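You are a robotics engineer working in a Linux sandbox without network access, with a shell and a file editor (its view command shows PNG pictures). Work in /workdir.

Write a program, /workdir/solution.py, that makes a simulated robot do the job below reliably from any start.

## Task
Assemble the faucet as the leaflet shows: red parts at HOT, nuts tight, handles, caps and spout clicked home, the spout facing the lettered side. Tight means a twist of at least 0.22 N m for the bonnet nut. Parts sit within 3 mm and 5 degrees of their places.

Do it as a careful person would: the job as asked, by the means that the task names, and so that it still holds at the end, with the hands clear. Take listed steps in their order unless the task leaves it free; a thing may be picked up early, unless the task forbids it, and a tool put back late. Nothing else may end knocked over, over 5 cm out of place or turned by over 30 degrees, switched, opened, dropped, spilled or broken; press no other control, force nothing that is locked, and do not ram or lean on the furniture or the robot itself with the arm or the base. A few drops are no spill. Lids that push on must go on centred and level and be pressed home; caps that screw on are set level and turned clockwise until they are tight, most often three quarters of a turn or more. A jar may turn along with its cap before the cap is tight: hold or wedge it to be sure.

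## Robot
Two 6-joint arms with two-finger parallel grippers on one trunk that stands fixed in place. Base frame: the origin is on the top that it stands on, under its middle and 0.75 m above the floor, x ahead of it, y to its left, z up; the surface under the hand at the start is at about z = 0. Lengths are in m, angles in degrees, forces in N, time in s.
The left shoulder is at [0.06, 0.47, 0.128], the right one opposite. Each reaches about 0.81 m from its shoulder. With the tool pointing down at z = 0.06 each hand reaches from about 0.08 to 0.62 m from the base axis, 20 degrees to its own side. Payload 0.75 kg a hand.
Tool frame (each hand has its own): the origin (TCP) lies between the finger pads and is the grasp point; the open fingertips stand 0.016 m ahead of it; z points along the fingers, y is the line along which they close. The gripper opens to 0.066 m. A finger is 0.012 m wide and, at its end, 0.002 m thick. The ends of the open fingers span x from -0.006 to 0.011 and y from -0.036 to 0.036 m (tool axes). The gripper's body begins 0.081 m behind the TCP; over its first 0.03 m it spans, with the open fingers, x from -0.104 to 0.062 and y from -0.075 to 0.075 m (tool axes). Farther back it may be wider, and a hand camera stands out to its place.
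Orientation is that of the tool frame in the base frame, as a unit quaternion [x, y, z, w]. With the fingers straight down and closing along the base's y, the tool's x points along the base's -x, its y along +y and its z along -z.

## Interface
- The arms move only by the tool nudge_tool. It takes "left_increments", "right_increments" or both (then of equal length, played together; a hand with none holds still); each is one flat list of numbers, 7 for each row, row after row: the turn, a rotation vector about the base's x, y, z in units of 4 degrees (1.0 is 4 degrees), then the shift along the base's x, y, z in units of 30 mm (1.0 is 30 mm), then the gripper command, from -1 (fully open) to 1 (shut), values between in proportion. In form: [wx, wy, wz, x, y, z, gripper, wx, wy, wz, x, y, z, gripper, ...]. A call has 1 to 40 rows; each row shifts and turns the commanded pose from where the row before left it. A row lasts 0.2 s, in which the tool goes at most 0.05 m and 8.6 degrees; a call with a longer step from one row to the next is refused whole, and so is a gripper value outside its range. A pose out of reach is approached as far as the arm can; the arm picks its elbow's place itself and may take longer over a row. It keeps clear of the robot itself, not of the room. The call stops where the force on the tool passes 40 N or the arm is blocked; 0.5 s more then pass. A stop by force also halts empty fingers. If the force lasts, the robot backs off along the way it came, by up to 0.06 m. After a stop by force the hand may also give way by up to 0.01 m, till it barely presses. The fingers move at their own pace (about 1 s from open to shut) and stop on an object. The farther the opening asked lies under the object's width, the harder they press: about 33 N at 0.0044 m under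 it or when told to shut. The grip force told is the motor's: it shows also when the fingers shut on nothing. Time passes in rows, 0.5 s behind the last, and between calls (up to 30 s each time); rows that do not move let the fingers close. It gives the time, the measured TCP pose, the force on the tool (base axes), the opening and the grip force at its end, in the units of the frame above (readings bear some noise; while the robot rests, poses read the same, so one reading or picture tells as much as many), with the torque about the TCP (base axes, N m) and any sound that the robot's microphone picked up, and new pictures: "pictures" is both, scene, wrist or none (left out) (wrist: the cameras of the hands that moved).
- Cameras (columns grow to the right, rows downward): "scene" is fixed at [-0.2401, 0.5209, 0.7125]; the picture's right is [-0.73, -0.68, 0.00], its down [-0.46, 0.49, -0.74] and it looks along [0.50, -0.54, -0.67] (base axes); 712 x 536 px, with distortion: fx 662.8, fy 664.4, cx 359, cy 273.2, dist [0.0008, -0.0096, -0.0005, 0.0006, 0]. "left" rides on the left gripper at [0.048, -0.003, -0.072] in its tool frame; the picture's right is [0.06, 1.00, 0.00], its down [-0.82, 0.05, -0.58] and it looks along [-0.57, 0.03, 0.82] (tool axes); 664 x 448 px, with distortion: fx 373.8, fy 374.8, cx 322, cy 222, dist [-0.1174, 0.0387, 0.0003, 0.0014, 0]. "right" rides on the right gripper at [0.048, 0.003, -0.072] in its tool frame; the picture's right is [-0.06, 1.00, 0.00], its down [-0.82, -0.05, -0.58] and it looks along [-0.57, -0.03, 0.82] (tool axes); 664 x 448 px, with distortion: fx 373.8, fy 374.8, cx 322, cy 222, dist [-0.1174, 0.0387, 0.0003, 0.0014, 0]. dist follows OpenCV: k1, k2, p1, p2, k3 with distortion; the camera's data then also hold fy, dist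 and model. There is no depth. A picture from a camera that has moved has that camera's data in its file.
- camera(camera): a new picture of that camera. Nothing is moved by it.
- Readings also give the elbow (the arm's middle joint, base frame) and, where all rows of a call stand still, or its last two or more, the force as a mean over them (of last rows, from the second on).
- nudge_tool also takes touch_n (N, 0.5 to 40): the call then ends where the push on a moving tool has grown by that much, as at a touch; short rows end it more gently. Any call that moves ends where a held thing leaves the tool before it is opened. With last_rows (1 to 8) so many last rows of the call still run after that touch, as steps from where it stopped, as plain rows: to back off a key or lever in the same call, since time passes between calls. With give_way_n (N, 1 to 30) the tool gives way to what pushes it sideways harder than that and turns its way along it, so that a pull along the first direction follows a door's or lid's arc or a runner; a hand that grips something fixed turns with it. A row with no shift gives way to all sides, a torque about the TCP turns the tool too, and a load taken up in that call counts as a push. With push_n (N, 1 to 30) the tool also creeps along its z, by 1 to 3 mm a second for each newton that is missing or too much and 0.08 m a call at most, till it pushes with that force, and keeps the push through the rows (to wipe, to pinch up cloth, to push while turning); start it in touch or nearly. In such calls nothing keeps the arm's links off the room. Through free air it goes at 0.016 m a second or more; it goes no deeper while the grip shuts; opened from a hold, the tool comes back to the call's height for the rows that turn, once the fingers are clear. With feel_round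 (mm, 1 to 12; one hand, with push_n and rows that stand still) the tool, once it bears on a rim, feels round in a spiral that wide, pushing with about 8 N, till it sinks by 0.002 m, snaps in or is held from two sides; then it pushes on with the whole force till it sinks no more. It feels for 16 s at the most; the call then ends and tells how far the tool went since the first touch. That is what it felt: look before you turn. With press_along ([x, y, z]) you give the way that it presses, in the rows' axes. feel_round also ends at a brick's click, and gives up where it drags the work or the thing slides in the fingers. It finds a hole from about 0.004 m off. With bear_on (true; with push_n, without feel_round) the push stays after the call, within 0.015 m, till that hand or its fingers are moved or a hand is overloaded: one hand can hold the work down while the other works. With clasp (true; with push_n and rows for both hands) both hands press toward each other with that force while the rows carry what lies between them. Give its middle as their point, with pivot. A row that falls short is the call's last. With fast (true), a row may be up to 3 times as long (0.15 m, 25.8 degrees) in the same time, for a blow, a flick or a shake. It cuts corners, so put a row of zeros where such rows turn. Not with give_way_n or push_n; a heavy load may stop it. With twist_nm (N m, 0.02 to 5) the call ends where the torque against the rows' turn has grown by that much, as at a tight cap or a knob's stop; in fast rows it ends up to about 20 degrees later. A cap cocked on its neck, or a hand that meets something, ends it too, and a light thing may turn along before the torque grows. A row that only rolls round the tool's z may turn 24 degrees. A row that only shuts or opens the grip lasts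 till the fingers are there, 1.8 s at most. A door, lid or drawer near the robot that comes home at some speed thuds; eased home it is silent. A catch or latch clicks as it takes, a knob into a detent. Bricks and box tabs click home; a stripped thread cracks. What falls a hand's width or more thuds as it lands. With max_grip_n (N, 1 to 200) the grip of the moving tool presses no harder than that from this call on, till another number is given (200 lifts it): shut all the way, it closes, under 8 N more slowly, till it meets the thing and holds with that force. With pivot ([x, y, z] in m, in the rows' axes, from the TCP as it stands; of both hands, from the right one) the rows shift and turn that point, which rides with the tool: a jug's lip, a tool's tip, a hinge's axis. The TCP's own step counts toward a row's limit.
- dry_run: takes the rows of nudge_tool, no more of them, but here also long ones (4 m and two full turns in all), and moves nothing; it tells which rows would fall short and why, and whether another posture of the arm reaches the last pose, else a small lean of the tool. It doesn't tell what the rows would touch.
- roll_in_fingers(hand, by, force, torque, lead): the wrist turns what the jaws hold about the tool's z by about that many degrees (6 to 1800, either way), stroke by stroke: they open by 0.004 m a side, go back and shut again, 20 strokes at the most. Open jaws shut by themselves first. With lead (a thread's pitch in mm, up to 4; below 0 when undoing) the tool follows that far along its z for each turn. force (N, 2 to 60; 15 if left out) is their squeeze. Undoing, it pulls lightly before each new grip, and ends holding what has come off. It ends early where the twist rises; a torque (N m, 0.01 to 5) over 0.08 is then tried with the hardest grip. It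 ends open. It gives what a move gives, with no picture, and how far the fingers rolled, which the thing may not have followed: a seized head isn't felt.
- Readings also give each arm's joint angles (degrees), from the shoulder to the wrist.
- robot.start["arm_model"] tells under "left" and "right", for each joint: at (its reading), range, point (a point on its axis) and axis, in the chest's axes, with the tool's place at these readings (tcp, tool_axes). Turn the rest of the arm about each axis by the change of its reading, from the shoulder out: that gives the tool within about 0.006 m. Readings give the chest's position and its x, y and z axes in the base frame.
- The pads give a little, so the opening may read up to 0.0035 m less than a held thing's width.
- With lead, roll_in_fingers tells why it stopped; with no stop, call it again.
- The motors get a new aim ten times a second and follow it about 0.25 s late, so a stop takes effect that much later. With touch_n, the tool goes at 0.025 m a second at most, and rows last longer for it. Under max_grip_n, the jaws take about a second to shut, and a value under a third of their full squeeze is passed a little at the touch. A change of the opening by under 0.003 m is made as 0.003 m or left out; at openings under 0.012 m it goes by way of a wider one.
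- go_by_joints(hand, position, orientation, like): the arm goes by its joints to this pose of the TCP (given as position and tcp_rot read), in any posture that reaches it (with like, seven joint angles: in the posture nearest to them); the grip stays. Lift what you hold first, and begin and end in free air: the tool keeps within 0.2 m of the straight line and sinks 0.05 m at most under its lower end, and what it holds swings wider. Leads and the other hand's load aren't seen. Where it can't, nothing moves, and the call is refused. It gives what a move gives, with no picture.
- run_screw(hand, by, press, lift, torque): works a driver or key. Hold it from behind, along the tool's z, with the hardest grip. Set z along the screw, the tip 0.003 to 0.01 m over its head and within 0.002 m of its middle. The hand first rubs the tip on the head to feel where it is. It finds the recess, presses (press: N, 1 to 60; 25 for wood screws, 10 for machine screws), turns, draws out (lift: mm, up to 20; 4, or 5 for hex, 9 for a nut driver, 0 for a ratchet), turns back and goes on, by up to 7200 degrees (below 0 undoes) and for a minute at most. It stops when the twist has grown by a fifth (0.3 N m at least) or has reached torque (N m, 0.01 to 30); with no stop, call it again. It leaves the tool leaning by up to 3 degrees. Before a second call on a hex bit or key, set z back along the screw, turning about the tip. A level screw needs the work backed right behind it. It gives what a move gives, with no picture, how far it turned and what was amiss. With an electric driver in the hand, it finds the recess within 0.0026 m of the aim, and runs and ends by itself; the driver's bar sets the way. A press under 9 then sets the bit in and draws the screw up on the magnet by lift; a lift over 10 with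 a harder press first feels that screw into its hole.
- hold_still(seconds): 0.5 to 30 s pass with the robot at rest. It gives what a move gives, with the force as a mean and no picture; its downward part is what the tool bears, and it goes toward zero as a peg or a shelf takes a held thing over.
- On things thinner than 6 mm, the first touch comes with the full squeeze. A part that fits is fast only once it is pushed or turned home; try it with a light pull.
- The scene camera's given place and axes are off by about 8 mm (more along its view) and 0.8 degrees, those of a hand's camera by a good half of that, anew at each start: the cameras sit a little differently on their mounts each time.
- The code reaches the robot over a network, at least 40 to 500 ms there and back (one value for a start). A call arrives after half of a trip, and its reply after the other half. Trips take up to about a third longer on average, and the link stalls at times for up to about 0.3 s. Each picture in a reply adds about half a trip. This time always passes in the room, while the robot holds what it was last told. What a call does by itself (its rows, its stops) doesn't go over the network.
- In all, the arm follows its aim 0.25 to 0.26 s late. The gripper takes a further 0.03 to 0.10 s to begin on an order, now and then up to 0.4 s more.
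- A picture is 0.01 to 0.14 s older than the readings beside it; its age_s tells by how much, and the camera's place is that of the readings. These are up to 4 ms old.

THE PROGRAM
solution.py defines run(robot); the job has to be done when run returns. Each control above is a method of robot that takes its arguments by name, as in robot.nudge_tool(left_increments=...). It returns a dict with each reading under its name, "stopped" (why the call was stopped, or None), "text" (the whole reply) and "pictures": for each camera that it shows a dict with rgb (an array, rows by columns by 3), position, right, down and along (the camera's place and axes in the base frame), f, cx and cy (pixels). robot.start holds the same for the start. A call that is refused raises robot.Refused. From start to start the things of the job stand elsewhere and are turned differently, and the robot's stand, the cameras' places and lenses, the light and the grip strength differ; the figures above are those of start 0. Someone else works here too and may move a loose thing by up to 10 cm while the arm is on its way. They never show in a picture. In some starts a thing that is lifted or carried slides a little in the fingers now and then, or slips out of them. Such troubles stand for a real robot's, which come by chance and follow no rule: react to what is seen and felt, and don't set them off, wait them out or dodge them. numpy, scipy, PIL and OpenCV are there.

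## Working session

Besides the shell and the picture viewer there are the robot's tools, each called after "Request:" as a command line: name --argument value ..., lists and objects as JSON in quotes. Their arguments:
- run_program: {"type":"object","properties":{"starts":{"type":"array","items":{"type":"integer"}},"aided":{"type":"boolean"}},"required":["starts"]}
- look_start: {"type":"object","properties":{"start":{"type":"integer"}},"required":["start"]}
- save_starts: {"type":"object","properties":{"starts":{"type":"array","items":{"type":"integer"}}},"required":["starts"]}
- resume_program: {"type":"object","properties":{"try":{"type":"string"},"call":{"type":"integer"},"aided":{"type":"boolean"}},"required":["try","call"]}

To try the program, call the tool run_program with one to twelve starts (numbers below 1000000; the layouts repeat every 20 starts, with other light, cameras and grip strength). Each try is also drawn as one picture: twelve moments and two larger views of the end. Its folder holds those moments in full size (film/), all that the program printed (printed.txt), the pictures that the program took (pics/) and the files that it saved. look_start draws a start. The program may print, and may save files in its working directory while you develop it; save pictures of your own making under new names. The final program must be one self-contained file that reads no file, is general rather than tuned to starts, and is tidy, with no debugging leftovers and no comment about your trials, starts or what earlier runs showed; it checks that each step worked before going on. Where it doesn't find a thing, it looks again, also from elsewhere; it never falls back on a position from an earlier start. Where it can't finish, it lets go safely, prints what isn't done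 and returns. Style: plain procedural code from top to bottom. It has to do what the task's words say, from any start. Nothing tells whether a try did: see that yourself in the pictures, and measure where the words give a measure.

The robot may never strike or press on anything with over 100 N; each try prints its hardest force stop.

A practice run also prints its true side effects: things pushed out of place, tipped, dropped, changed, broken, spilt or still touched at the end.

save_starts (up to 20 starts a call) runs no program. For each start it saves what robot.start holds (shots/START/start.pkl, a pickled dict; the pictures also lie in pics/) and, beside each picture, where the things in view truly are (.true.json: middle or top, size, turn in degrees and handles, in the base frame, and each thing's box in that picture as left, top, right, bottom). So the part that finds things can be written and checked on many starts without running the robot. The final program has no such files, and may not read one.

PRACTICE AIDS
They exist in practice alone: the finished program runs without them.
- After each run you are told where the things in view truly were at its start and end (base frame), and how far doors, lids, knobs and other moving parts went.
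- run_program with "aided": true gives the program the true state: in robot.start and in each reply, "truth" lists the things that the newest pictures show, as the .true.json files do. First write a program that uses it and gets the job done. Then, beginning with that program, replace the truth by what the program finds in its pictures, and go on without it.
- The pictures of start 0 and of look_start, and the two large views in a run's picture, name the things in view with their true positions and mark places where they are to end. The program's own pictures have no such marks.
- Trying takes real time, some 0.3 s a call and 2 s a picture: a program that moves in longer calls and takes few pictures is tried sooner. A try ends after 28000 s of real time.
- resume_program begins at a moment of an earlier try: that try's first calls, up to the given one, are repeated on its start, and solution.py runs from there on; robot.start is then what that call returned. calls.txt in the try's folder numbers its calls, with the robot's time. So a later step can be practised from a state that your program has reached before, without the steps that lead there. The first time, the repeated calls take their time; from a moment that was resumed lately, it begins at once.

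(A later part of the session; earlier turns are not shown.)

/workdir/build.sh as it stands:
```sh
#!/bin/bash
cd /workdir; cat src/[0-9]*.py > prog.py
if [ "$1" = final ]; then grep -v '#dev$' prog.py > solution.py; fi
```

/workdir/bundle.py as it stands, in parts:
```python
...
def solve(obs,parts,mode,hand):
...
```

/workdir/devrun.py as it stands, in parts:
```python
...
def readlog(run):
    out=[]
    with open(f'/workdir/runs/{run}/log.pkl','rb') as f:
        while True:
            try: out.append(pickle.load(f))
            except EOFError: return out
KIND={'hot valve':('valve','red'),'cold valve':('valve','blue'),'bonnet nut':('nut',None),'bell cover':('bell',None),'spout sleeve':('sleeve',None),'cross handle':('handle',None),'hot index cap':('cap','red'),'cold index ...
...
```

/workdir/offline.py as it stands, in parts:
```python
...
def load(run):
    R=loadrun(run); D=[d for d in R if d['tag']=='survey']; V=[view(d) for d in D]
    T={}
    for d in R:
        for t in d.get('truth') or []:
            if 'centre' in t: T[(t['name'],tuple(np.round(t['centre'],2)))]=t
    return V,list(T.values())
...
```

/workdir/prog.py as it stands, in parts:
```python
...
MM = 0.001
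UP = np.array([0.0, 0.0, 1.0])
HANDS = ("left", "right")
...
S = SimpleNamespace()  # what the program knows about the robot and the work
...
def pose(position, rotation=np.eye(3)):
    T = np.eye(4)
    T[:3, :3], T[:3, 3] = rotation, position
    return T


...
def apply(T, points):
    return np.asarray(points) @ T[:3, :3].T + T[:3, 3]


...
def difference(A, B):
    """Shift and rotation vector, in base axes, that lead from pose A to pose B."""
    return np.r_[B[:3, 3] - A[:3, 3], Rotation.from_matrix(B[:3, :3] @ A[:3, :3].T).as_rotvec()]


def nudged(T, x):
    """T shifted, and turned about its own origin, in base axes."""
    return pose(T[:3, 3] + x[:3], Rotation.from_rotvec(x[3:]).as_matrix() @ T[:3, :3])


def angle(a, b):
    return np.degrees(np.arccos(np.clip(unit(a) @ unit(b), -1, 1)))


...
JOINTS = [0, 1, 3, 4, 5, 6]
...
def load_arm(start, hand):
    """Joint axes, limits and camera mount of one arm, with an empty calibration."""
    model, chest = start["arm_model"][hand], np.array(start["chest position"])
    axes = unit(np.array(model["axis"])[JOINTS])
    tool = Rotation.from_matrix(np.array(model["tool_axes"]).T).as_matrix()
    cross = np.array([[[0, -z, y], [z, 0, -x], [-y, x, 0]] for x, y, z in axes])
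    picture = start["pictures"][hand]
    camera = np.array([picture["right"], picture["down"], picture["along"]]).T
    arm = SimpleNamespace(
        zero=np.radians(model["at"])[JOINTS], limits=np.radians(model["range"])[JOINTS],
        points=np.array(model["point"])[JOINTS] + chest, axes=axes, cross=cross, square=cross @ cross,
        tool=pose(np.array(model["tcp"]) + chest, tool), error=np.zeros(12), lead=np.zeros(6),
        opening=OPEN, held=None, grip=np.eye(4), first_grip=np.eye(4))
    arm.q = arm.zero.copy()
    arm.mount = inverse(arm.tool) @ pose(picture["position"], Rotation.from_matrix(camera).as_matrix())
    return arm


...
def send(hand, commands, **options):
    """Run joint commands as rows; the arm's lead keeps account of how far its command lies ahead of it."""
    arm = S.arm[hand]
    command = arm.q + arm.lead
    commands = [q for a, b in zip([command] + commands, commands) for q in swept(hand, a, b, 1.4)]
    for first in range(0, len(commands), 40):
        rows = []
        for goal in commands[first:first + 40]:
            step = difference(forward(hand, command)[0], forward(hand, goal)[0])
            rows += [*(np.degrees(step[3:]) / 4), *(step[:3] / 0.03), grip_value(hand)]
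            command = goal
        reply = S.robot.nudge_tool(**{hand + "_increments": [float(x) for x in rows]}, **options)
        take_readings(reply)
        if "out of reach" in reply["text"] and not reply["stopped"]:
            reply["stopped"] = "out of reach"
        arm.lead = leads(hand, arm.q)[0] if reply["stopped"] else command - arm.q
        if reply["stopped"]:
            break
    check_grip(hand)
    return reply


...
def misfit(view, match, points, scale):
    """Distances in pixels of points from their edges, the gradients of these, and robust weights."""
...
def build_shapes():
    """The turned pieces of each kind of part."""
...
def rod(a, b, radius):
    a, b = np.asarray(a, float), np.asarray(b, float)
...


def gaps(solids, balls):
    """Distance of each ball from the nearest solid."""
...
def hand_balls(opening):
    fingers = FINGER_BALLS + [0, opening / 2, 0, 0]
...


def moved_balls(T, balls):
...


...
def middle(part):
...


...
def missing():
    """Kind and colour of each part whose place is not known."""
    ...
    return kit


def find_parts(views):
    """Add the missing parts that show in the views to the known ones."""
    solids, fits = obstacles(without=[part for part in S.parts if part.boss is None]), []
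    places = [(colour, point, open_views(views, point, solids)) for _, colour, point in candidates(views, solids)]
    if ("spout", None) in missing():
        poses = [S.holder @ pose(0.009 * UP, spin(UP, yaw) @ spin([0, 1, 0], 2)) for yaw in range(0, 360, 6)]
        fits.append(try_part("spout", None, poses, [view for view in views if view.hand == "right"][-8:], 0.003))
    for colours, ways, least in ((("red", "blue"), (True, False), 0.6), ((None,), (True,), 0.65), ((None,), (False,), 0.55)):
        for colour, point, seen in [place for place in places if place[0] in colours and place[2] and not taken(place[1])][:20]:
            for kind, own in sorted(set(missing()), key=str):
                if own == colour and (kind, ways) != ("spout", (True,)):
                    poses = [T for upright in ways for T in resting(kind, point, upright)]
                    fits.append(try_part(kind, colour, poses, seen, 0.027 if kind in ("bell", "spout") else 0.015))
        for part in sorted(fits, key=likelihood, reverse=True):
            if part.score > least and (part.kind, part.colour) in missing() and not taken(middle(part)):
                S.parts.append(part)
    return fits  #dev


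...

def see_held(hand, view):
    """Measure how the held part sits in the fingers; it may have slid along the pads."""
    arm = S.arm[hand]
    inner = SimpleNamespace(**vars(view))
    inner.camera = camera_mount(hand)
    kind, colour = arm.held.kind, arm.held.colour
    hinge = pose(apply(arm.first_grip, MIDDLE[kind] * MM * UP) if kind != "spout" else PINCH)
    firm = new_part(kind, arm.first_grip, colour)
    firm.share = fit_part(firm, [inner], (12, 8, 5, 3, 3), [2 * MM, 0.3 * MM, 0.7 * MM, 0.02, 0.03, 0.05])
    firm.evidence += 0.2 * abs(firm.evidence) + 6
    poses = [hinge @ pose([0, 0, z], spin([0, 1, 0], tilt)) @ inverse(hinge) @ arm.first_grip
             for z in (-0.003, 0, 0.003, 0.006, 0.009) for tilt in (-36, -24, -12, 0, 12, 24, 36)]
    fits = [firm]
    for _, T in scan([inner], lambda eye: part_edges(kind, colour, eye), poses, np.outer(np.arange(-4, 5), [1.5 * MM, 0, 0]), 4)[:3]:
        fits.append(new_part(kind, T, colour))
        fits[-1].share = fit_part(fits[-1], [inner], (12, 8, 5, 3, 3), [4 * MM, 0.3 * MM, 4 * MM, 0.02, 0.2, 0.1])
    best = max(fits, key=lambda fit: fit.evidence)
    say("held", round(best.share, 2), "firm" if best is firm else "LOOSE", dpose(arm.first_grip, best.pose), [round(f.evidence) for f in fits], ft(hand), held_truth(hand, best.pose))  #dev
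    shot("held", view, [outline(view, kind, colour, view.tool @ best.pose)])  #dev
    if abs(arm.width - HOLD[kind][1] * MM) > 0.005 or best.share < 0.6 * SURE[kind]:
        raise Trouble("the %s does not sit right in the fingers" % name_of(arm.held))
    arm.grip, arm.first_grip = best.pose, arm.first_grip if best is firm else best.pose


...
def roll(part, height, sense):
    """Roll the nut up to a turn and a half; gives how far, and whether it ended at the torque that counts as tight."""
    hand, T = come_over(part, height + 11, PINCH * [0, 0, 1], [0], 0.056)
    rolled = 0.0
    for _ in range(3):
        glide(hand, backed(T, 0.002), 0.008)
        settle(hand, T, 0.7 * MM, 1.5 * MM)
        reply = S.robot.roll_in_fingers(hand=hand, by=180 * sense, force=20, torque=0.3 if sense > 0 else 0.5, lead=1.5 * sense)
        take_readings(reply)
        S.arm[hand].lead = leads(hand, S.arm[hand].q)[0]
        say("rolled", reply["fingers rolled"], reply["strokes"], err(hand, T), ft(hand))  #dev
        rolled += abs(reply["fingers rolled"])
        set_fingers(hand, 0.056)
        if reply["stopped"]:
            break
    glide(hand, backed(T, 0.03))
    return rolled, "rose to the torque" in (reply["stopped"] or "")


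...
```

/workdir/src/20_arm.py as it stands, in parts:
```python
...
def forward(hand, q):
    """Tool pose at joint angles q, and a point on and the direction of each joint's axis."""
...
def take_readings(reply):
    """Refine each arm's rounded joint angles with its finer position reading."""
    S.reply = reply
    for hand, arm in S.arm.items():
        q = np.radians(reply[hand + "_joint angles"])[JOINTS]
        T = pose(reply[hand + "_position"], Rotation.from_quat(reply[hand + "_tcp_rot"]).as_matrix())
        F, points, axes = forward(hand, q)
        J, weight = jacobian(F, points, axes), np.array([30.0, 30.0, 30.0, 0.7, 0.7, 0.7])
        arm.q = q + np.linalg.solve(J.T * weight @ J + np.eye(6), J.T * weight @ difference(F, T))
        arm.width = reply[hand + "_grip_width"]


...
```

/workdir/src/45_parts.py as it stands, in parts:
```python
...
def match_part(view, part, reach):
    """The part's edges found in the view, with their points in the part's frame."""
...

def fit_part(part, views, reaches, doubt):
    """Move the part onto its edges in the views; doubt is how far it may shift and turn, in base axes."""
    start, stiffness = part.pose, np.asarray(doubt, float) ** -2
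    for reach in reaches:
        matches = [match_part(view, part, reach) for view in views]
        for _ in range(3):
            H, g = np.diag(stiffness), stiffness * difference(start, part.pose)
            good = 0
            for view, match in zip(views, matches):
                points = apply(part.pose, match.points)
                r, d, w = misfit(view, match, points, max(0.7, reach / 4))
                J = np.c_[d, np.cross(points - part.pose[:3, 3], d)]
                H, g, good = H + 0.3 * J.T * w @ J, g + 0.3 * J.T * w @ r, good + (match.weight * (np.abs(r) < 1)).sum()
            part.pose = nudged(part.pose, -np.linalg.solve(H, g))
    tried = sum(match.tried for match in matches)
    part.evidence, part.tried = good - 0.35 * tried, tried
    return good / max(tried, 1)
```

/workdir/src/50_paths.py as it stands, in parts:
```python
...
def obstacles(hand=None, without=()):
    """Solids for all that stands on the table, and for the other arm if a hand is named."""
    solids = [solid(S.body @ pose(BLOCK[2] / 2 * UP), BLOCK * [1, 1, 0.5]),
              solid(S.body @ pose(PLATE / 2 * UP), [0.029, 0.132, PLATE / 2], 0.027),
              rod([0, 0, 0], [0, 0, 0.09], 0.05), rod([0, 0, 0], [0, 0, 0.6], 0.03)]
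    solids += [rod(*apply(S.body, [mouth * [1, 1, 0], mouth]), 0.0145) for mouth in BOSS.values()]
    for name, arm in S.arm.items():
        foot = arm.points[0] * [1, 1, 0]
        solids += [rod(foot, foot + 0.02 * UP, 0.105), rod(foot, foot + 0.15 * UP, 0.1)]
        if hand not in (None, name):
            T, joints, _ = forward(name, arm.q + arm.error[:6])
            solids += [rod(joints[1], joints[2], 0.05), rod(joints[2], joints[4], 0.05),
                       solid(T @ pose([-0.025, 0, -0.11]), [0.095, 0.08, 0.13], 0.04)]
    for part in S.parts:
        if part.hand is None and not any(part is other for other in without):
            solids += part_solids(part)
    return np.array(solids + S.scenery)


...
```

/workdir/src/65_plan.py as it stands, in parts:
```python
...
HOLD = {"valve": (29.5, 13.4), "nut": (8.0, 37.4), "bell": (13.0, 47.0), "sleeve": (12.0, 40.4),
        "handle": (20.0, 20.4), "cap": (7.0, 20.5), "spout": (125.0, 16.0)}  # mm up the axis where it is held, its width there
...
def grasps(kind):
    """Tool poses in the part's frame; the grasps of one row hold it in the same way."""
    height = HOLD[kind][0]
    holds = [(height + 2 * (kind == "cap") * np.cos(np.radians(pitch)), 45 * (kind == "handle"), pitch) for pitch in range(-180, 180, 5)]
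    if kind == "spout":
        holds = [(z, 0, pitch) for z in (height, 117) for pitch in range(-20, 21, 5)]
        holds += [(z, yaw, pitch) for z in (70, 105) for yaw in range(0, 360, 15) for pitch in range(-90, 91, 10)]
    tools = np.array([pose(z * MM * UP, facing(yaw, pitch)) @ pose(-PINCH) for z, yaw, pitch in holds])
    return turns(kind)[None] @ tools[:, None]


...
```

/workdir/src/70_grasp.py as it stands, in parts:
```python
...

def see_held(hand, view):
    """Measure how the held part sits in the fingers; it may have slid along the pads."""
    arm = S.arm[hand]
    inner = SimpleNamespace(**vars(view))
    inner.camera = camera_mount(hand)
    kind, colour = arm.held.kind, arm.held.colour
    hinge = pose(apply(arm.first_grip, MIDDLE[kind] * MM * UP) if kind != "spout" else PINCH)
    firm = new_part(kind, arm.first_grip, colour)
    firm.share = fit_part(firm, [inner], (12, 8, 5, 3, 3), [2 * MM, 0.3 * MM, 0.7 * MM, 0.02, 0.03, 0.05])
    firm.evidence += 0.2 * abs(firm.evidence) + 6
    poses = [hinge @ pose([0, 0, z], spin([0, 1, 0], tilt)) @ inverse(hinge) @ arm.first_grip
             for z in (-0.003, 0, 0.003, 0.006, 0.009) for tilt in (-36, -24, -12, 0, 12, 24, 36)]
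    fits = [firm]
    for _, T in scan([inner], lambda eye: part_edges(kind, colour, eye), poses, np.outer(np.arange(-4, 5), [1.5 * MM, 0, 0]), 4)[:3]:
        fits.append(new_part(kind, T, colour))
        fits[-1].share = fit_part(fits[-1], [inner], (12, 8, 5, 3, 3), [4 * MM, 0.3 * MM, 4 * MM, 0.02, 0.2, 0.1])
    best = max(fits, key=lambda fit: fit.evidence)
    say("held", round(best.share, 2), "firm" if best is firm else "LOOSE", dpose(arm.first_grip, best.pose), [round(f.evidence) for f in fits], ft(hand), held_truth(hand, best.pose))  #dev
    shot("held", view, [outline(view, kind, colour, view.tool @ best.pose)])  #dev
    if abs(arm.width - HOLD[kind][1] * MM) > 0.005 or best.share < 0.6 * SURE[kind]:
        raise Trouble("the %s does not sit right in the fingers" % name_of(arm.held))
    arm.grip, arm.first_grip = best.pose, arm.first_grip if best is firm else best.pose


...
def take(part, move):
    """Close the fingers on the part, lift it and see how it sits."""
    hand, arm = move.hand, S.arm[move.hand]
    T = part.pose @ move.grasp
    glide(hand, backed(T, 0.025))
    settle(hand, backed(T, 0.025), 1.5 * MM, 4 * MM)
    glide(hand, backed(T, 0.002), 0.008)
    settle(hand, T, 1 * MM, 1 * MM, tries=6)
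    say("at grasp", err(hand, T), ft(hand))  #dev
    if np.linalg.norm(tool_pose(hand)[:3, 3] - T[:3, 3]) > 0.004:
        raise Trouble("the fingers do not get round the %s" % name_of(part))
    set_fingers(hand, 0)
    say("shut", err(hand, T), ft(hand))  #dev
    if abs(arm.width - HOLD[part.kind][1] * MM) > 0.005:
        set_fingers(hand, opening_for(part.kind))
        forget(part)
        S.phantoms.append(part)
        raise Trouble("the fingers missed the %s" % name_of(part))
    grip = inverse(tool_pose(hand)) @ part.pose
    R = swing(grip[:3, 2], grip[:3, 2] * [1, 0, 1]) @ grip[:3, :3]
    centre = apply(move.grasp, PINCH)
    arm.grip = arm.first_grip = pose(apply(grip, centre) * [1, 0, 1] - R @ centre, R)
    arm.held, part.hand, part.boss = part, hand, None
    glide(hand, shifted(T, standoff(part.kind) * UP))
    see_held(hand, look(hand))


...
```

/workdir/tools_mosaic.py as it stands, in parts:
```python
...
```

```bash
cd /workdir; cat > tmp/t.py <<'EOF'
from offline import *
import re
L=readlog('027_start36')
for a,r in zip(L,L[1:]):
    if r['call']=='roll_in_fingers' and r['n']<312:
        h=r['kw']['hand']; print(r['n'],h,a[h+'_joint angles'][6],'->',r[h+'_joint angles'][6],((np.array(r[h+'_position'])-a[h+'_position'])*1e3).round(1),r['fingers rolled'],r['strokes'],round(r['t']-a['t']),r['stopped'])
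import collections
C=collections.Counter()
for d in sorted(glob.glob('runs/02[567]_*')):
    L=readlog(d[5:])
    for a,r in zip(L,L[1:]):
        if r['call']=='roll_in_fingers':
            h=r['kw']['hand']; dp=(np.array(r[h+'_position'])-a[h+'_position'])*1e3
            C[re.sub(r'[\d.]+','',str(r['stopped']))[:60]]+=1
            if np.hypot(*dp[:2])>7: print(d[5:],r['n'],h,a[h+'_joint angles'][6],'->',r[h+'_joint angles'][6],dp.round(1),r['fingers rolled'],r['strokes'],str(r['stopped'])[:40])
print(C)
c=pickle.load(open('runs/027_start36/ck_found.pkl','rb')); vars(S).update(c['state'])
for h in HANDS: S.arm[h].error[:]=0
def gap(h,q):
    T=forward(h,np.radians(q)[JOINTS])[0]; b=moved_balls(T,hand_balls(0.06)); foot=S.arm[h].points[0]*[1,1,0]
    g=gaps(np.array([rod(foot,foot+0.15*UP,0.1)]),b); return g.min(),g.argmin(),hand_balls(0.06)[g.argmin()]*1e3,b[g.argmin(),2]
for q in ([-9.2, -30.7, 0.0, 155.3, 3.4, 49.9, -49.7],[38.4, -10.0, 0.0, 145.9, -5.7, 65.4, -31.5],[67.0, -25.7, 0.0, 152.4, -7.1, 52.7, 57.4]): print(gap('right',q))
for d in sorted(glob.glob('runs/02[567]_*')):
    L=[r for r in readlog(d[5:]) if 'right_joint angles' in r and r['right_joint angles'][3]>135]
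    if L:
        r=min(L,key=lambda r:gap('right',r['right_joint angles'])[0]); g=gap('right',r['right_joint angles']); print(d[5:],r['n'],round(g[0]*1e3),g[2],round(g[3]*1e3),r['right_joint angles'])
EOF
python3 - < tmp/t.py
```

```text
232 right 7.1 -> 6.7 [ 0.3  0.2 -5.8] 180.0 3 23 None
236 right 7.1 -> 124.6 [  0.1   1.5 -18.9] 180.0 3 45 None
241 right 7.0 -> 6.6 [ -0.1   1.2 -11.9] 180.0 3 26 None
248 right 7.0 -> 134.2 [-0.2  0.3 -1. ] 180.0 3 18 None
252 right 6.7 -> 134.5 [-0.5  0.7  0.9] 180.0 3 18 None
258 right 7.1 -> 6.1 [-1.7  1.  -5.1] 180.0 3 20 None
265 right 6.8 -> 171.1 [ 2.5 18.6  3.3] 140.0 2 23 the grip shut on nothing
272 right 6.2 -> 34.9 [-2.2 -1.2 -6.3] 29.0 2 20 the twist at the wrist rose to the torque asked for
287 right 6.4 -> 125.3 [0.8 2.  3.2] 178.0 4 27 the twist at the wrist rose to the torque asked for
298 right 6.7 -> 10.0 [ 1.7 -0.2 -0.9] 50.0 3 44 the twist at the wrist rose to the torque asked for
305 right 7.2 -> 26.5 [-5.2 -3.5  1.9] 12.0 2 13 the twist at the wrist rose to the torque asked for
025_start1 333 left 7.3 -> -81.0 [ 7.2 -9.8 13.4] 126.0 2 the force on the tool changed by as much
025_start19 220 left -7.0 -> -65.9 [ 9.  16.5  9.2] 279.0 4 the twist at the wrist rose to the torqu
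025_start5 289 right -3.8 -> -21.6 [ 12.  -21.  -12.9] 196.0 3 the force on the tool changed by as much
025_start5 303 right -3.9 -> 90.4 [-15.6  11.9   2.1] 89.0 3 the grip shut on nothing
026_start28 430 right 4.8 -> 83.5 [-8.3  6.2  1.6] 78.0 3 the twist at the wrist rose to the torqu
026_start28 448 right 2.6 -> 90.9 [-7.4  8.2  2.6] 78.0 3 the twist at the wrist rose to the torqu
026_start30 346 left 1.0 -> -144.8 [ -6.5   2.7 -13.9] 145.0 3 the force on the tool changed by as much
026_start34 278 left 5.4 -> -98.9 [19.9  3.  -0.4] 84.0 3 the grip shut on nothing
026_start38 769 right 49.0 -> 17.5 [13.6  5.3 -0.3] 115.0 3 the grip shut on nothing
026_start38 777 right 50.0 -> 76.0 [ 14.9 -13.9  -3.2] 135.0 3 the grip shut on nothing
027_start36 265 right 6.8 -> 171.1 [ 2.5 18.6  3.3] 140.0 2 the grip shut on nothing
Counter({'None': 195, 'the twist at the wrist rose to the torque asked for': 82, 'the grip shut on nothing': 7, 'the force on the tool changed by as much as was asked; the c': 4})
(np.float64(-0.006394948453546514), np.int64(35), array([  9.,  61., -82.,  19.]), np.float64(0.12553721197644707))
(np.float64(0.00840963646275945), np.int64(10), array([ 16.,  46., -40.,  13.]), np.float64(0.08162738664500727))
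(np.float64(-0.00021428470945001818), np.int64(30), array([  9., -61., -82.,  19.]), np.float64(0.12980998351080156))
025_start0 1161 23 [-13.  61. -82.  19.] 106 [33.1, -6.4, 0.0, 145.5, 24.9, 55.4, -129.8]
025_start1 503 2 [ 50.   0. -78.  15.] 129 [3.2, -30.6, 0.0, 154.1, 4.4, 53.6, 28.3]
025_start19 905 69 [ 50.   0. -78.  15.] 142 [58.2, -15.2, 0.0, 139.1, -1.4, 53.6, -9.6]
025_start3 928 22 [ 16.  46. -40.  13.] 166 [35.4, -32.0, 0.0, 139.2, 0.7, 72.7, -60.5]
025_start5 460 17 [ 50.   0. -78.  15.] 132 [-16.3, -22.0, 0.0, 148.5, -4.0, 56.4, -14.6]
026_start22 465 11 [  9.  61. -82.  19.] 122 [41.9, -24.9, 0.0, 151.1, -2.5, 43.8, -85.6]
026_start24 593 18 [ 50.   0. -78.  15.] 155 [25.8, -27.5, 0.0, 146.3, 2.7, 59.6, 12.1]
026_start26 419 27 [  9. -61. -82.  19.] 150 [36.4, -27.6, 0.0, 148.8, -19.8, 49.7, 71.1]
026_start27 479 23 [ 50.   0. -78.  15.] 106 [27.1, -12.6, 0.0, 148.4, 7.0, 52.1, 4.4]
026_start28 468 -6 [  9.  61. -82.  19.] 126 [-9.2, -30.7, 0.0, 155.3, 3.4, 49.9, -49.7]
026_start29 733 22 [  9. -61. -82.  19.] 144 [59.1, -23.5, 0.0, 148.5, -29.9, 53.5, 93.6]
026_start30 508 11 [  9. -61. -82.  19.] 160 [13.6, -32.0, 0.0, 149.5, -8.0, 58.8, 47.1]
026_start31 516 20 [ 50.   0. -78.  15.] 112 [-17.9, -11.5, 0.0, 147.6, -4.2, 57.6, -17.6]
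026_start34 796 16 [-13.  61. -82.  19.] 127 [4.9, -14.0, 0.0, 147.0, 28.1, 57.7, -123.9]
026_start35 804 8 [ 16.  46. -40.  13.] 82 [38.4, -10.0, 0.0, 145.9, -5.7, 65.4, -31.5]
026_start36 443 13 [  9. -61. -82.  19.] 165 [70.1, -25.5, 0.0, 146.0, -7.3, 65.9, 51.7]
026_start38 1082 12 [  9. -61. -82.  19.] 138 [59.1, -23.5, 0.0, 148.7, -23.4, 53.5, 97.1]
027_start36 487 0 [  9. -61. -82.  19.] 129 [66.9, -25.7, 0.0, 152.5, -7.2, 52.6, 57.5]
```

```bash
cd /workdir; mkdir -p replay/old && cat bak/src_026/[0-9]*.py > replay/old/prog.py; cat > replay/go.py <<'EOF'
import sys,os,pickle,copy
run=sys.argv[1]; os.makedirs(f'/workdir/replay/{run}',exist_ok=True); os.chdir(f'/workdir/replay/{run}')
sys.path.insert(0,'/workdir/replay/old'); import prog as P
import devrun as D
from prog import *
class Refused(Exception): pass
L=D.readlog(run)
def reply(n):
    d=dict(L[n]); f=f'/workdir/runs/{run}/rec/{n:04d}.pkl'
    d['pictures']=pickle.load(open(f,'rb'))['pictures'] if os.path.exists(f) else {}
    return d
class Fake:
    Refused=Refused
    def __init__(s): s.start=reply(0); s.n=0; s.truth=s.start.get('truth'); s.last=s.start
    def say(s,*a): pass
    def __getattr__(s,name):
        def call(**kw):
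            s.n+=1; d=reply(s.n)
            k=[k for k in kw if 'increments' in k]
            if d['call']!=name or (k and (len(kw[k[0]])!=len(d['kw'].get(k[0],[])) or np.abs(np.array(kw[k[0]])-d['kw'][k[0]]).max()>0.02)): raise SystemExit(f'{run} diverged at {s.n}')
            if d.get('truth'): s.truth=d['truth']
            s.last=d; return d
        return call
P.shot=lambda *a:None; P.checkpoint=lambda *a:None; P.where=lambda:''
out=[]
mk=P.make_view
def make_view(h,p):
    v=mk(h,p); v.n=S.robot.n; return v
P.make_view=make_view
def hook(name):
    f=getattr(P,name)
    def g(*a):
        st=copy.deepcopy({k:v for k,v in vars(S).items() if k not in('robot','reply','calibration','shapes')}|{'args':[x if not hasattr(x,'lab') and not (isinstance(x,list) and x and hasattr(x[0],'lab')) else None for x in a]})
        vs=[v for x in a for v in (x if isinstance(x,list) else [x]) if hasattr(v,'lab')]
        out.append(dict(name=name,n=S.robot.n,state=st,views=[(v.n,v.hand,v.q,v.width) for v in vs],truth=S.robot.truth))
        return f(*a)
    setattr(P,name,g)
for n in('see_held','refit','find_parts'): hook(n)
try: P.run(Fake())
finally: pickle.dump(out,open('events.pkl','wb')); print(run,len(out),S.robot.n,len(L),flush=True)
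EOF
ls runs | grep ^026_ | PYTHONPATH=/workdir OMP_NUM_THREADS=1 OPENBLAS_NUM_THREADS=1 nohup xargs -P2 -n1 python3 replay/go.py > replay/out.txt 2>&1 &
sleep 100; cat /workdir/replay/out.txt
```

```text
Traceback (most recent call last):
  File "/workdir/replay/go.py", line 3, in <module>
    sys.path.insert(0,'/workdir/replay/old'); import prog as P
                                              ^^^^^^^^^^^^^^^^
  File "/workdir/replay/old/prog.py", line 3, in <module>
    import cv2
ModuleNotFoundError: No module named 'cv2'
Traceback (most recent call last):
  File "/workdir/replay/go.py", line 3, in <module>
    sys.path.insert(0,'/workdir/replay/old'); import prog as P
                                              ^^^^^^^^^^^^^^^^
  File "/workdir/replay/old/prog.py", line 3, in <module>
    import cv2
ModuleNotFoundError: No module named 'cv2'
Traceback (most recent call last):
  File "/workdir/replay/go.py", line 3, in <module>
    sys.path.insert(0,'/workdir/replay/old'); import prog as P
                                              ^^^^^^^^^^^^^^^^
  File "/workdir/replay/old/prog.py", line 3, in <module>
    import cv2
ModuleNotFoundError: No module named 'cv2'
Traceback (most recent call last):
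  File "/workdir/replay/go.py", line 3, in <module>
    sys.path.insert(0,'/workdir/replay/old'); import prog as P
                                              ^^^^^^^^^^^^^^^^
  File "/workdir/replay/old/prog.py", line 3, in <module>
    import cv2
ModuleNotFoundError: No module named 'cv2'
Traceback (most recent call last):
  File "/workdir/replay/go.py", line 3, in <module>
    sys.path.insert(0,'/workdir/replay/old'); import prog as P
                                              ^^^^^^^^^^^^^^^^
  File "/workdir/replay/old/prog.py", line 3, in <module>
    import cv2
ModuleNotFoundError: No module named 'cv2'
Traceback (most recent call last):
  File "/workdir/replay/go.py", line 3, in <module>
    sys.path.insert(0,'/workdir/replay/old'); import prog as P
                                              ^^^^^^^^^^^^^^^^
  File "/workdir/replay/old/prog.py", line 3, in <module>
    import cv2
ModuleNotFoundError: No module named 'cv2'
Traceback (most recent call last):
  File "/workdir/replay/go.py", line 3, in <module>
    sys.path.insert(0,'/workdir/replay/old'); import prog as P
                                              ^^^^^^^^^^^^^^^^
  File "/workdir/replay/old/prog.py", line 3, in <module>
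    import cv2
ModuleNotFoundError: No module named 'cv2'
Traceback (most recent call last):
  File "/workdir/replay/go.py", line 3, in <module>
    sys.path.insert(0,'/workdir/replay/old'); import prog as P
                                              ^^^^^^^^^^^^^^^^
  File "/workdir/replay/old/prog.py", line 3, in <module>
    import cv2
ModuleNotFoundError: No module named 'cv2'
Traceback (most recent call last):
  File "/workdir/replay/go.py", line 3, in <module>
    sys.path.insert(0,'/workdir/replay/old'); import prog as P
                                              ^^^^^^^^^^^^^^^^
  File "/workdir/replay/old/prog.py", line 3, in <module>
    import cv2
ModuleNotFoundError: No module named 'cv2'
Traceback (most recent call last):
  File "/workdir/replay/go.py", line 3, in <module>
    sys.path.insert(0,'/workdir/replay/old'); import prog as P
                                              ^^^^^^^^^^^^^^^^
  File "/workdir/replay/old/prog.py", line 3, in <module>
    import cv2
ModuleNotFoundError: No module named 'cv2'
Traceback (most recent call last):
  File "/workdir/replay/go.py", line 3, in <module>
    sys.path.insert(0,'/workdir/replay/old'); import prog as P
                                              ^^^^^^^^^^^^^^^^
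  File "/workdir/replay/old/prog.py", line 3, in <module>
    import cv2
ModuleNotFoundError: No module named 'cv2'
Traceback (most recent call last):
  File "/workdir/replay/go.py", line 3, in <module>
    sys.path.insert(0,'/workdir/replay/old'); import prog as P
                                              ^^^^^^^^^^^^^^^^
  File "/workdir/replay/old/prog.py", line 3, in <module>
    import cv2
ModuleNotFoundError: No module named 'cv2'
```

```bash
cd /workdir; sed -i "s|^import devrun as D|sys.path.append('/workdir'); import devrun as D|" replay/go.py; ls runs | grep ^026_ | OMP_NUM_THREADS=1 OPENBLAS_NUM_THREADS=1 nohup xargs -P2 -n1 python3 replay/go.py > replay/out.txt 2>&1 &
sleep 90; tail -5 /workdir/replay/out.txt; free -m | head -2
```

```text
    L=D.readlog(run)
  File "/workdir/devrun.py", line 50, in readlog
    with open(f'/workdir/runs/{run}/log.pkl','rb') as f:
         ~~~~^^^^^^^^^^^^^^^^^^^^^^^^^^^^^^^^^^^^^
FileNotFoundError: [Errno 2] No such file or directory: '/workdir/runs/<function run at 0x7f3643d4cf40>/log.pkl'
               total        used        free      shared  buff/cache   available
Mem:            3984         384        3523          13         330        3599
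```

```bash
cd /workdir; sed -i "s|^from prog import \*|from prog import *; run=sys.argv[1]|" replay/go.py; ls runs | grep ^026_ | OMP_NUM_THREADS=1 OPENBLAS_NUM_THREADS=1 nohup xargs -P2 -n1 python3 replay/go.py > replay/out.txt 2>&1 &
sleep 20; tail -5 /workdir/replay/out.txt; pgrep -c -f replay/go.py
```

```text
3
```

```bash
cd /workdir; ls runs/027_start36/film | head -20; python3 - <<'EOF'
import cv2,glob
f=sorted(glob.glob('/workdir/runs/027_start36/film/*'))
print([cv2.imread(x).shape for x in f[-3:]])
EOF
cat replay/out.txt
```

```text
00_0s.png
01_46s.png
02_100s.png
03_182s.png
04_258s.png
05_407s.png
06_609s.png
07_972s.png
08_1138s.png
09_1329s.png
10_1632s.png
11_1858s.png
[(400, 640, 3), (400, 640, 3), (400, 640, 3)]
026_start22 53 1053 1054
```

View /workdir/runs/027_start36/film.png

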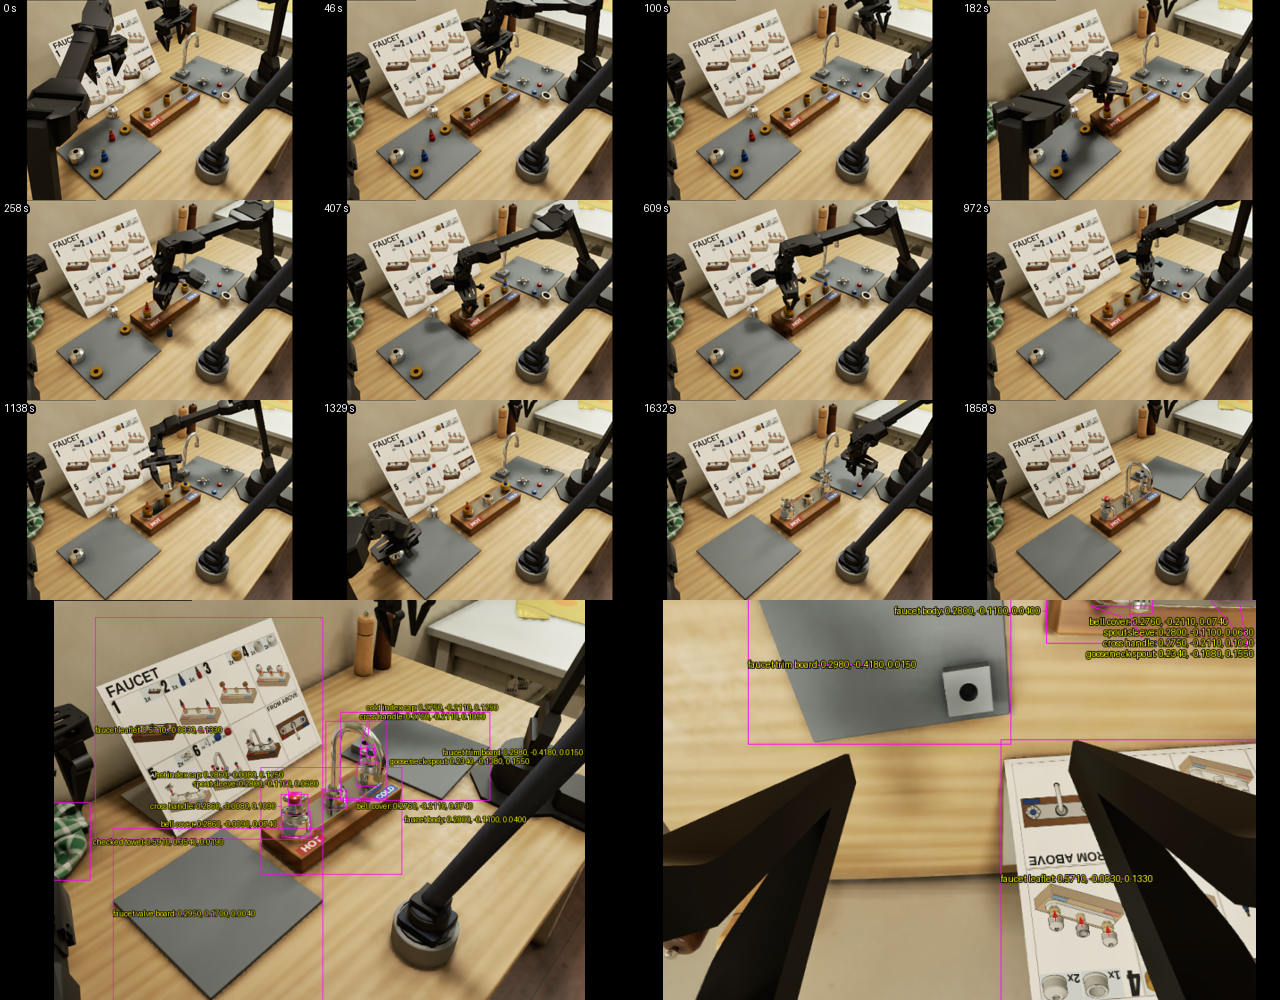

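```bash
cd /workdir; python3 - <<'EOF'
p='src/45_parts.py'; s=open(p).read()
old=s[s.index("def fit_part("):s.index("    tried = sum(match.tried for match in matches)")]
new='''def fit_part(part, views, reaches, doubt, centre=np.zeros(3)):
    """Move the part onto its edges in the views; doubt is how far this point of it may shift and turn, in base axes."""
    start, stiffness = part.pose @ pose(centre), np.asarray(doubt, float) ** -2
    for reach in reaches:
        matches = [match_part(view, part, reach) for view in views]
        for _ in range(3):
            pivot, good = part.pose @ pose(centre), 0
            H, g = np.diag(stiffness), stiffness * difference(start, pivot)
            for view, match in zip(views, matches):
                points = apply(part.pose, match.points)
                r, d, w = misfit(view, match, points, max(0.7, reach / 4))
                J = np.c_[d, np.cross(points - pivot[:3, 3], d)]
                H, g, good = H + 0.3 * J.T * w @ J, g + 0.3 * J.T * w @ r, good + (match.weight * (np.abs(r) < 1)).sum()
            part.pose = nudged(pivot, -np.linalg.solve(H, g)) @ pose(-centre)
'''
s=s.replace(old,new); open(p,'w').write(s)
p='src/50_paths.py'; s=open(p).read()
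s=s.replace("solids += [rod(foot, foot + 0.02 * UP, 0.105), rod(foot, foot + 0.15 * UP, 0.1)]","solids.append(rod(foot, foot + 0.15 * UP, 0.108))")
open(p,'w').write(s)
p='src/65_plan.py'; s=open(p).read()
s=s.replace("""    holds = [(height + 2 * (kind == "cap") * np.cos(np.radians(pitch)), 45 * (kind == "handle"), pitch) for pitch in range(-180, 180, 5)]
""","""    pitches = np.arange(-180, 180, 5)
    rises = 2 * (kind == "cap") * np.cos(np.radians(pitches)) + 2 * (kind == "valve") * np.abs(np.sin(np.radians(pitches)))
    holds = [(height + rise, 45 * (kind == "handle"), pitch) for rise, pitch in zip(rises, pitches)]
""")
open(p,'w').write(s)
p='src/70_grasp.py'; s=open(p).read()
s=s.replace("abs(arm.width - HOLD[kind][1] * MM) > 0.005 or","not spans(hand, kind) or")
s=s.replace("if abs(arm.width - HOLD[part.kind][1] * MM) > 0.005:","if not spans(hand, part.kind):")
s=s.replace('''def see_held(hand, view):''','''def spans(hand, kind):
    """Whether the shut fingers stand as far apart as this kind of part is wide; a valve has two widths."""
    return -5 < S.arm[hand].width / MM - HOLD[kind][1] < (8 if kind == "valve" else 5)


def see_held(hand, view):''')
open(p,'w').write(s)
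EOF
./build.sh; cat tmp/plan2.py | head -40; sleep 240; cat replay/out.txt
```

```text
from offline import *
import os
JOBS=[('valve','red','hot'),('valve','blue','cold'),('nut',None,'hot'),('nut',None,'cold'),('sleeve',None,'middle'),('bell',None,'hot'),('bell',None,'cold'),('handle',None,'hot'),('handle',None,'cold'),('cap','red','hot'),('cap','blue','cold'),('spout',None,'middle')]
for s in eval(os.environ['L']):
    vars(S).update(pickle.load(open(f'tmp/state{s}.pkl','rb'))); S.spoilt=[]; S.phantoms=[]; t0=time.time(); line=''
    for k,c,b in JOBS:
        p=[p for p in S.parts if p.kind==k and p.colour==c and p.boss is None][0]; line+=f' | {k[:2]}{b[0].upper()}'
        for _ in range(4):
            m=plan(p,b)
            if m is None: line+=' NONE'; break
            T=p.pose@m.grasp; line+=f' {m.hand[0]}{m.cost:.0f}/t{angle(T[:3,2],-UP):.0f}'
            if m.stop is None: line+=f'/{angle(m.grasp[:3,2],-UP):.0f}'+(f' z{apply(m.grasp,PINCH)[2]*1e3:.0f} y{heading(np.cross(m.grasp[:3,1],UP)):.0f}' if k=='spout' else ''); break
            p.pose=m.stop; line+=f'>({p.pose[0,3]*100:.0f},{p.pose[1,3]*100:.0f}{"" if p.pose[2,2]>.9 else "L"})'
        p.pose=seat_pose(k,b); p.boss=b
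    print(s,f'{time.time()-t0:.0f}s',S.body[:2,3],line,flush=True)
026_start22 53 1053 1054
Stopped, because no cap is found within reach. Not done: cap (hot), cap (cold), spout (middle).
026_start24 79 1523 1524
026_start26 94 1667 1668
026_start27 62 1123 1124
Stopped, because the sleeve is not where it was. Not done: sleeve (middle), bell (hot), bell (cold), handle (hot), handle (cold), cap (hot), cap (cold), spout (middle).
026_start28 45 741 742
026_start29 75 1174 1175
```

```bash
cd /workdir; cat > ev.py <<'EOF'
from offline import *
import copy,devrun
from devrun import gauge,centre_of,true_of,dpose
for _n in 'say shot'.split(): setattr(P,_n,lambda *a:None)
for _n in 'where pose_truth err ft dpose outline held_outline body_outline checkpoint calib_str held_truth seat_truth'.split(): setattr(P,_n,lambda *a:'')
SH=build_shapes()
def events(run,name): return [dict(e,run=run) for e in pickle.load(open(f'/workdir/replay/{run}/events.pkl','rb')) if e['name']==name]
def enter(e):
    st=copy.deepcopy(e['state']); args=st.pop('args'); vars(S).update(st); S.shapes=SH; S.robot=SimpleNamespace(truth=e['truth'],n=e['n'])
    V=[]
    for n,h,q,w in e['views']:
        pic=pickle.load(open(f"/workdir/runs/{e['run']}/rec/{n:04d}.pkl",'rb'))['pictures'][h]
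        a=S.arm[h]; keep=a.q,a.width; a.q,a.width=q,w; v=make_view(h,pic); a.q,a.width=keep; v.rgb=pic['rgb']; v.n=n; V.append(v)
    return args,V
EOF
cat > tmp/t.py <<'EOF'
from ev import *
for run in ('026_start28','026_start24'):
  for e in events(run,'find_parts')[1:7]:
    a,V=enter(e); miss=missing(); t=time.time(); n0=len(S.parts); fits=find_parts(V)
    print(run,e['n'],len(V),miss,'%.0fs'%(time.time()-t))
    T={}
    for v in V:
        for x in pickle.load(open(f"runs/{run}/rec/{v.n:04d}.pkl",'rb')).get('truth') or []:
            if x['name'] in KIND and KIND[x['name']] in miss and 'centre' in x: T[tuple(x['centre'])]=x.get('tilt')
    print('   true',T)
    for f in sorted(fits,key=likelihood,reverse=True)[:3]: print('   ',f.kind,round(f.score,2),round(f.share,2),(middle(f)*1e3).round(),round(angle(f.pose[:3,2],UP)),any(f is p for p in S.parts))
EOF
python3 - < tmp/t.py
```

```text
026_start28 306 2 [('nut', None)] 2s
   true {(0.309, 0.033, 0.073): 0, (0.391, 0.278, 0.016): 0}
    nut 1.12 0.88 [398. 281.  19.] 0 True
    nut 0.26 0.39 [ 359. -231.   11.] 3 False
    nut 0.23 0.54 [ 486. -229.    9.] 27 False
026_start28 669 2 [('sleeve', None)] 2s
   true {(0.133, -0.117, 0.021): 90}
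    sleeve 0.68 0.48 [285.  66.  15.] 14 True
    sleeve 0.52 0.33 [ 142. -108.   14.] 9 False
    sleeve 0.38 0.3 [244. 116.  15.] 18 False
026_start28 674 2 [('sleeve', None)] 1s
   true {(0.133, -0.117, 0.021): 90}
    sleeve 0.69 0.45 [ 148. -114.   16.] 7 True
    sleeve 0.41 0.34 [ 469. -266.   16.] 7 False
    sleeve 0.34 0.26 [ 254. -264.   15.] 0 False
026_start28 683 2 [('sleeve', None)] 7s
   true {(0.133, -0.117, 0.021): 90}
    sleeve 0.84 0.63 [ 246. -439.   23.] 105 True
    sleeve 0.95 0.71 [126. 361.  28.] 40 False
    sleeve 0.76 0.52 [235. 269.  25.] 100 False
026_start28 691 2 [('sleeve', None)] 2s
   true {(0.133, -0.117, 0.021): 90}
    sleeve 0.66 0.5 [243. 110.  16.] 15 True
    sleeve 0.4 0.36 [ 625. -380.   15.] 0 False
    sleeve 0.32 0.27 [ 522. -355.   16.] 7 False
026_start28 700 2 [('sleeve', None)] 7s
   true {(0.133, -0.117, 0.021): 90}
    sleeve 0.74 0.79 [ 147. -109.   27.] 82 True
    sleeve 0.59 0.45 [231. 306.  23.] 105 False
    sleeve 0.59 0.59 [ 147. -114.   16.] 16 False
026_start24 269 2 [('nut', None), ('nut', None)] 1s
   true {(0.159, 0.1, 0.019): 90, (0.25, 0.257, 0.016): 0}
    nut 0.89 0.86 [241. 258.  17.] 0 True
    nut 0.85 0.68 [146.  94.  11.] 12 True
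    nut 0.26 0.54 [ 440. -224.    9.] 22 False
026_start24 435 2 [('nut', None)] 6s
   true {(0.159, 0.1, 0.019): 90, (0.301, 0.044, 0.073): 0}
    nut 0.65 0.71 [338. -17.  59.] 61 True
    nut 0.52 0.57 [483.  88.  22.] 48 False
    nut 0.54 0.86 [150. 100.  18.] 89 False
026_start24 444 2 [('nut', None)] 7s
   true {(0.159, 0.1, 0.019): 90, (0.301, 0.044, 0.073): 0}
    nut 0.62 0.64 [ 89. 345.  11.] 30 True
    nut 0.49 0.62 [ 89. 334.  17.] 31 False
    nut 0.47 0.65 [ 476. -161.   22.] 43 False
026_start24 453 2 [('nut', None)] 3s
   true {(0.159, 0.1, 0.019): 90, (0.301, 0.044, 0.073): 0}
    nut 0.57 0.86 [152.  95.  21.] 90 True
    nut 0.31 0.56 [228. 349.  23.] 87 False
    nut 0.29 0.44 [156.  86.  12.] 0 False
026_start24 1019 2 [('cap', 'red')] 1s
   true {(-0.355, 0.216, -0.739): 90}
    cap 0.38 0.51 [236.  52.  57.] 89 False
    cap 0.33 0.41 [238.   8.  57.] 49 False
026_start24 1044 14 [('cap', 'red')] 3s
   true {(-0.355, 0.216, -0.739): 90}
    cap 0.44 0.5 [236.  46.  47.] 14 False
    cap 0.25 0.42 [241.  29.  54.] 28 False
```

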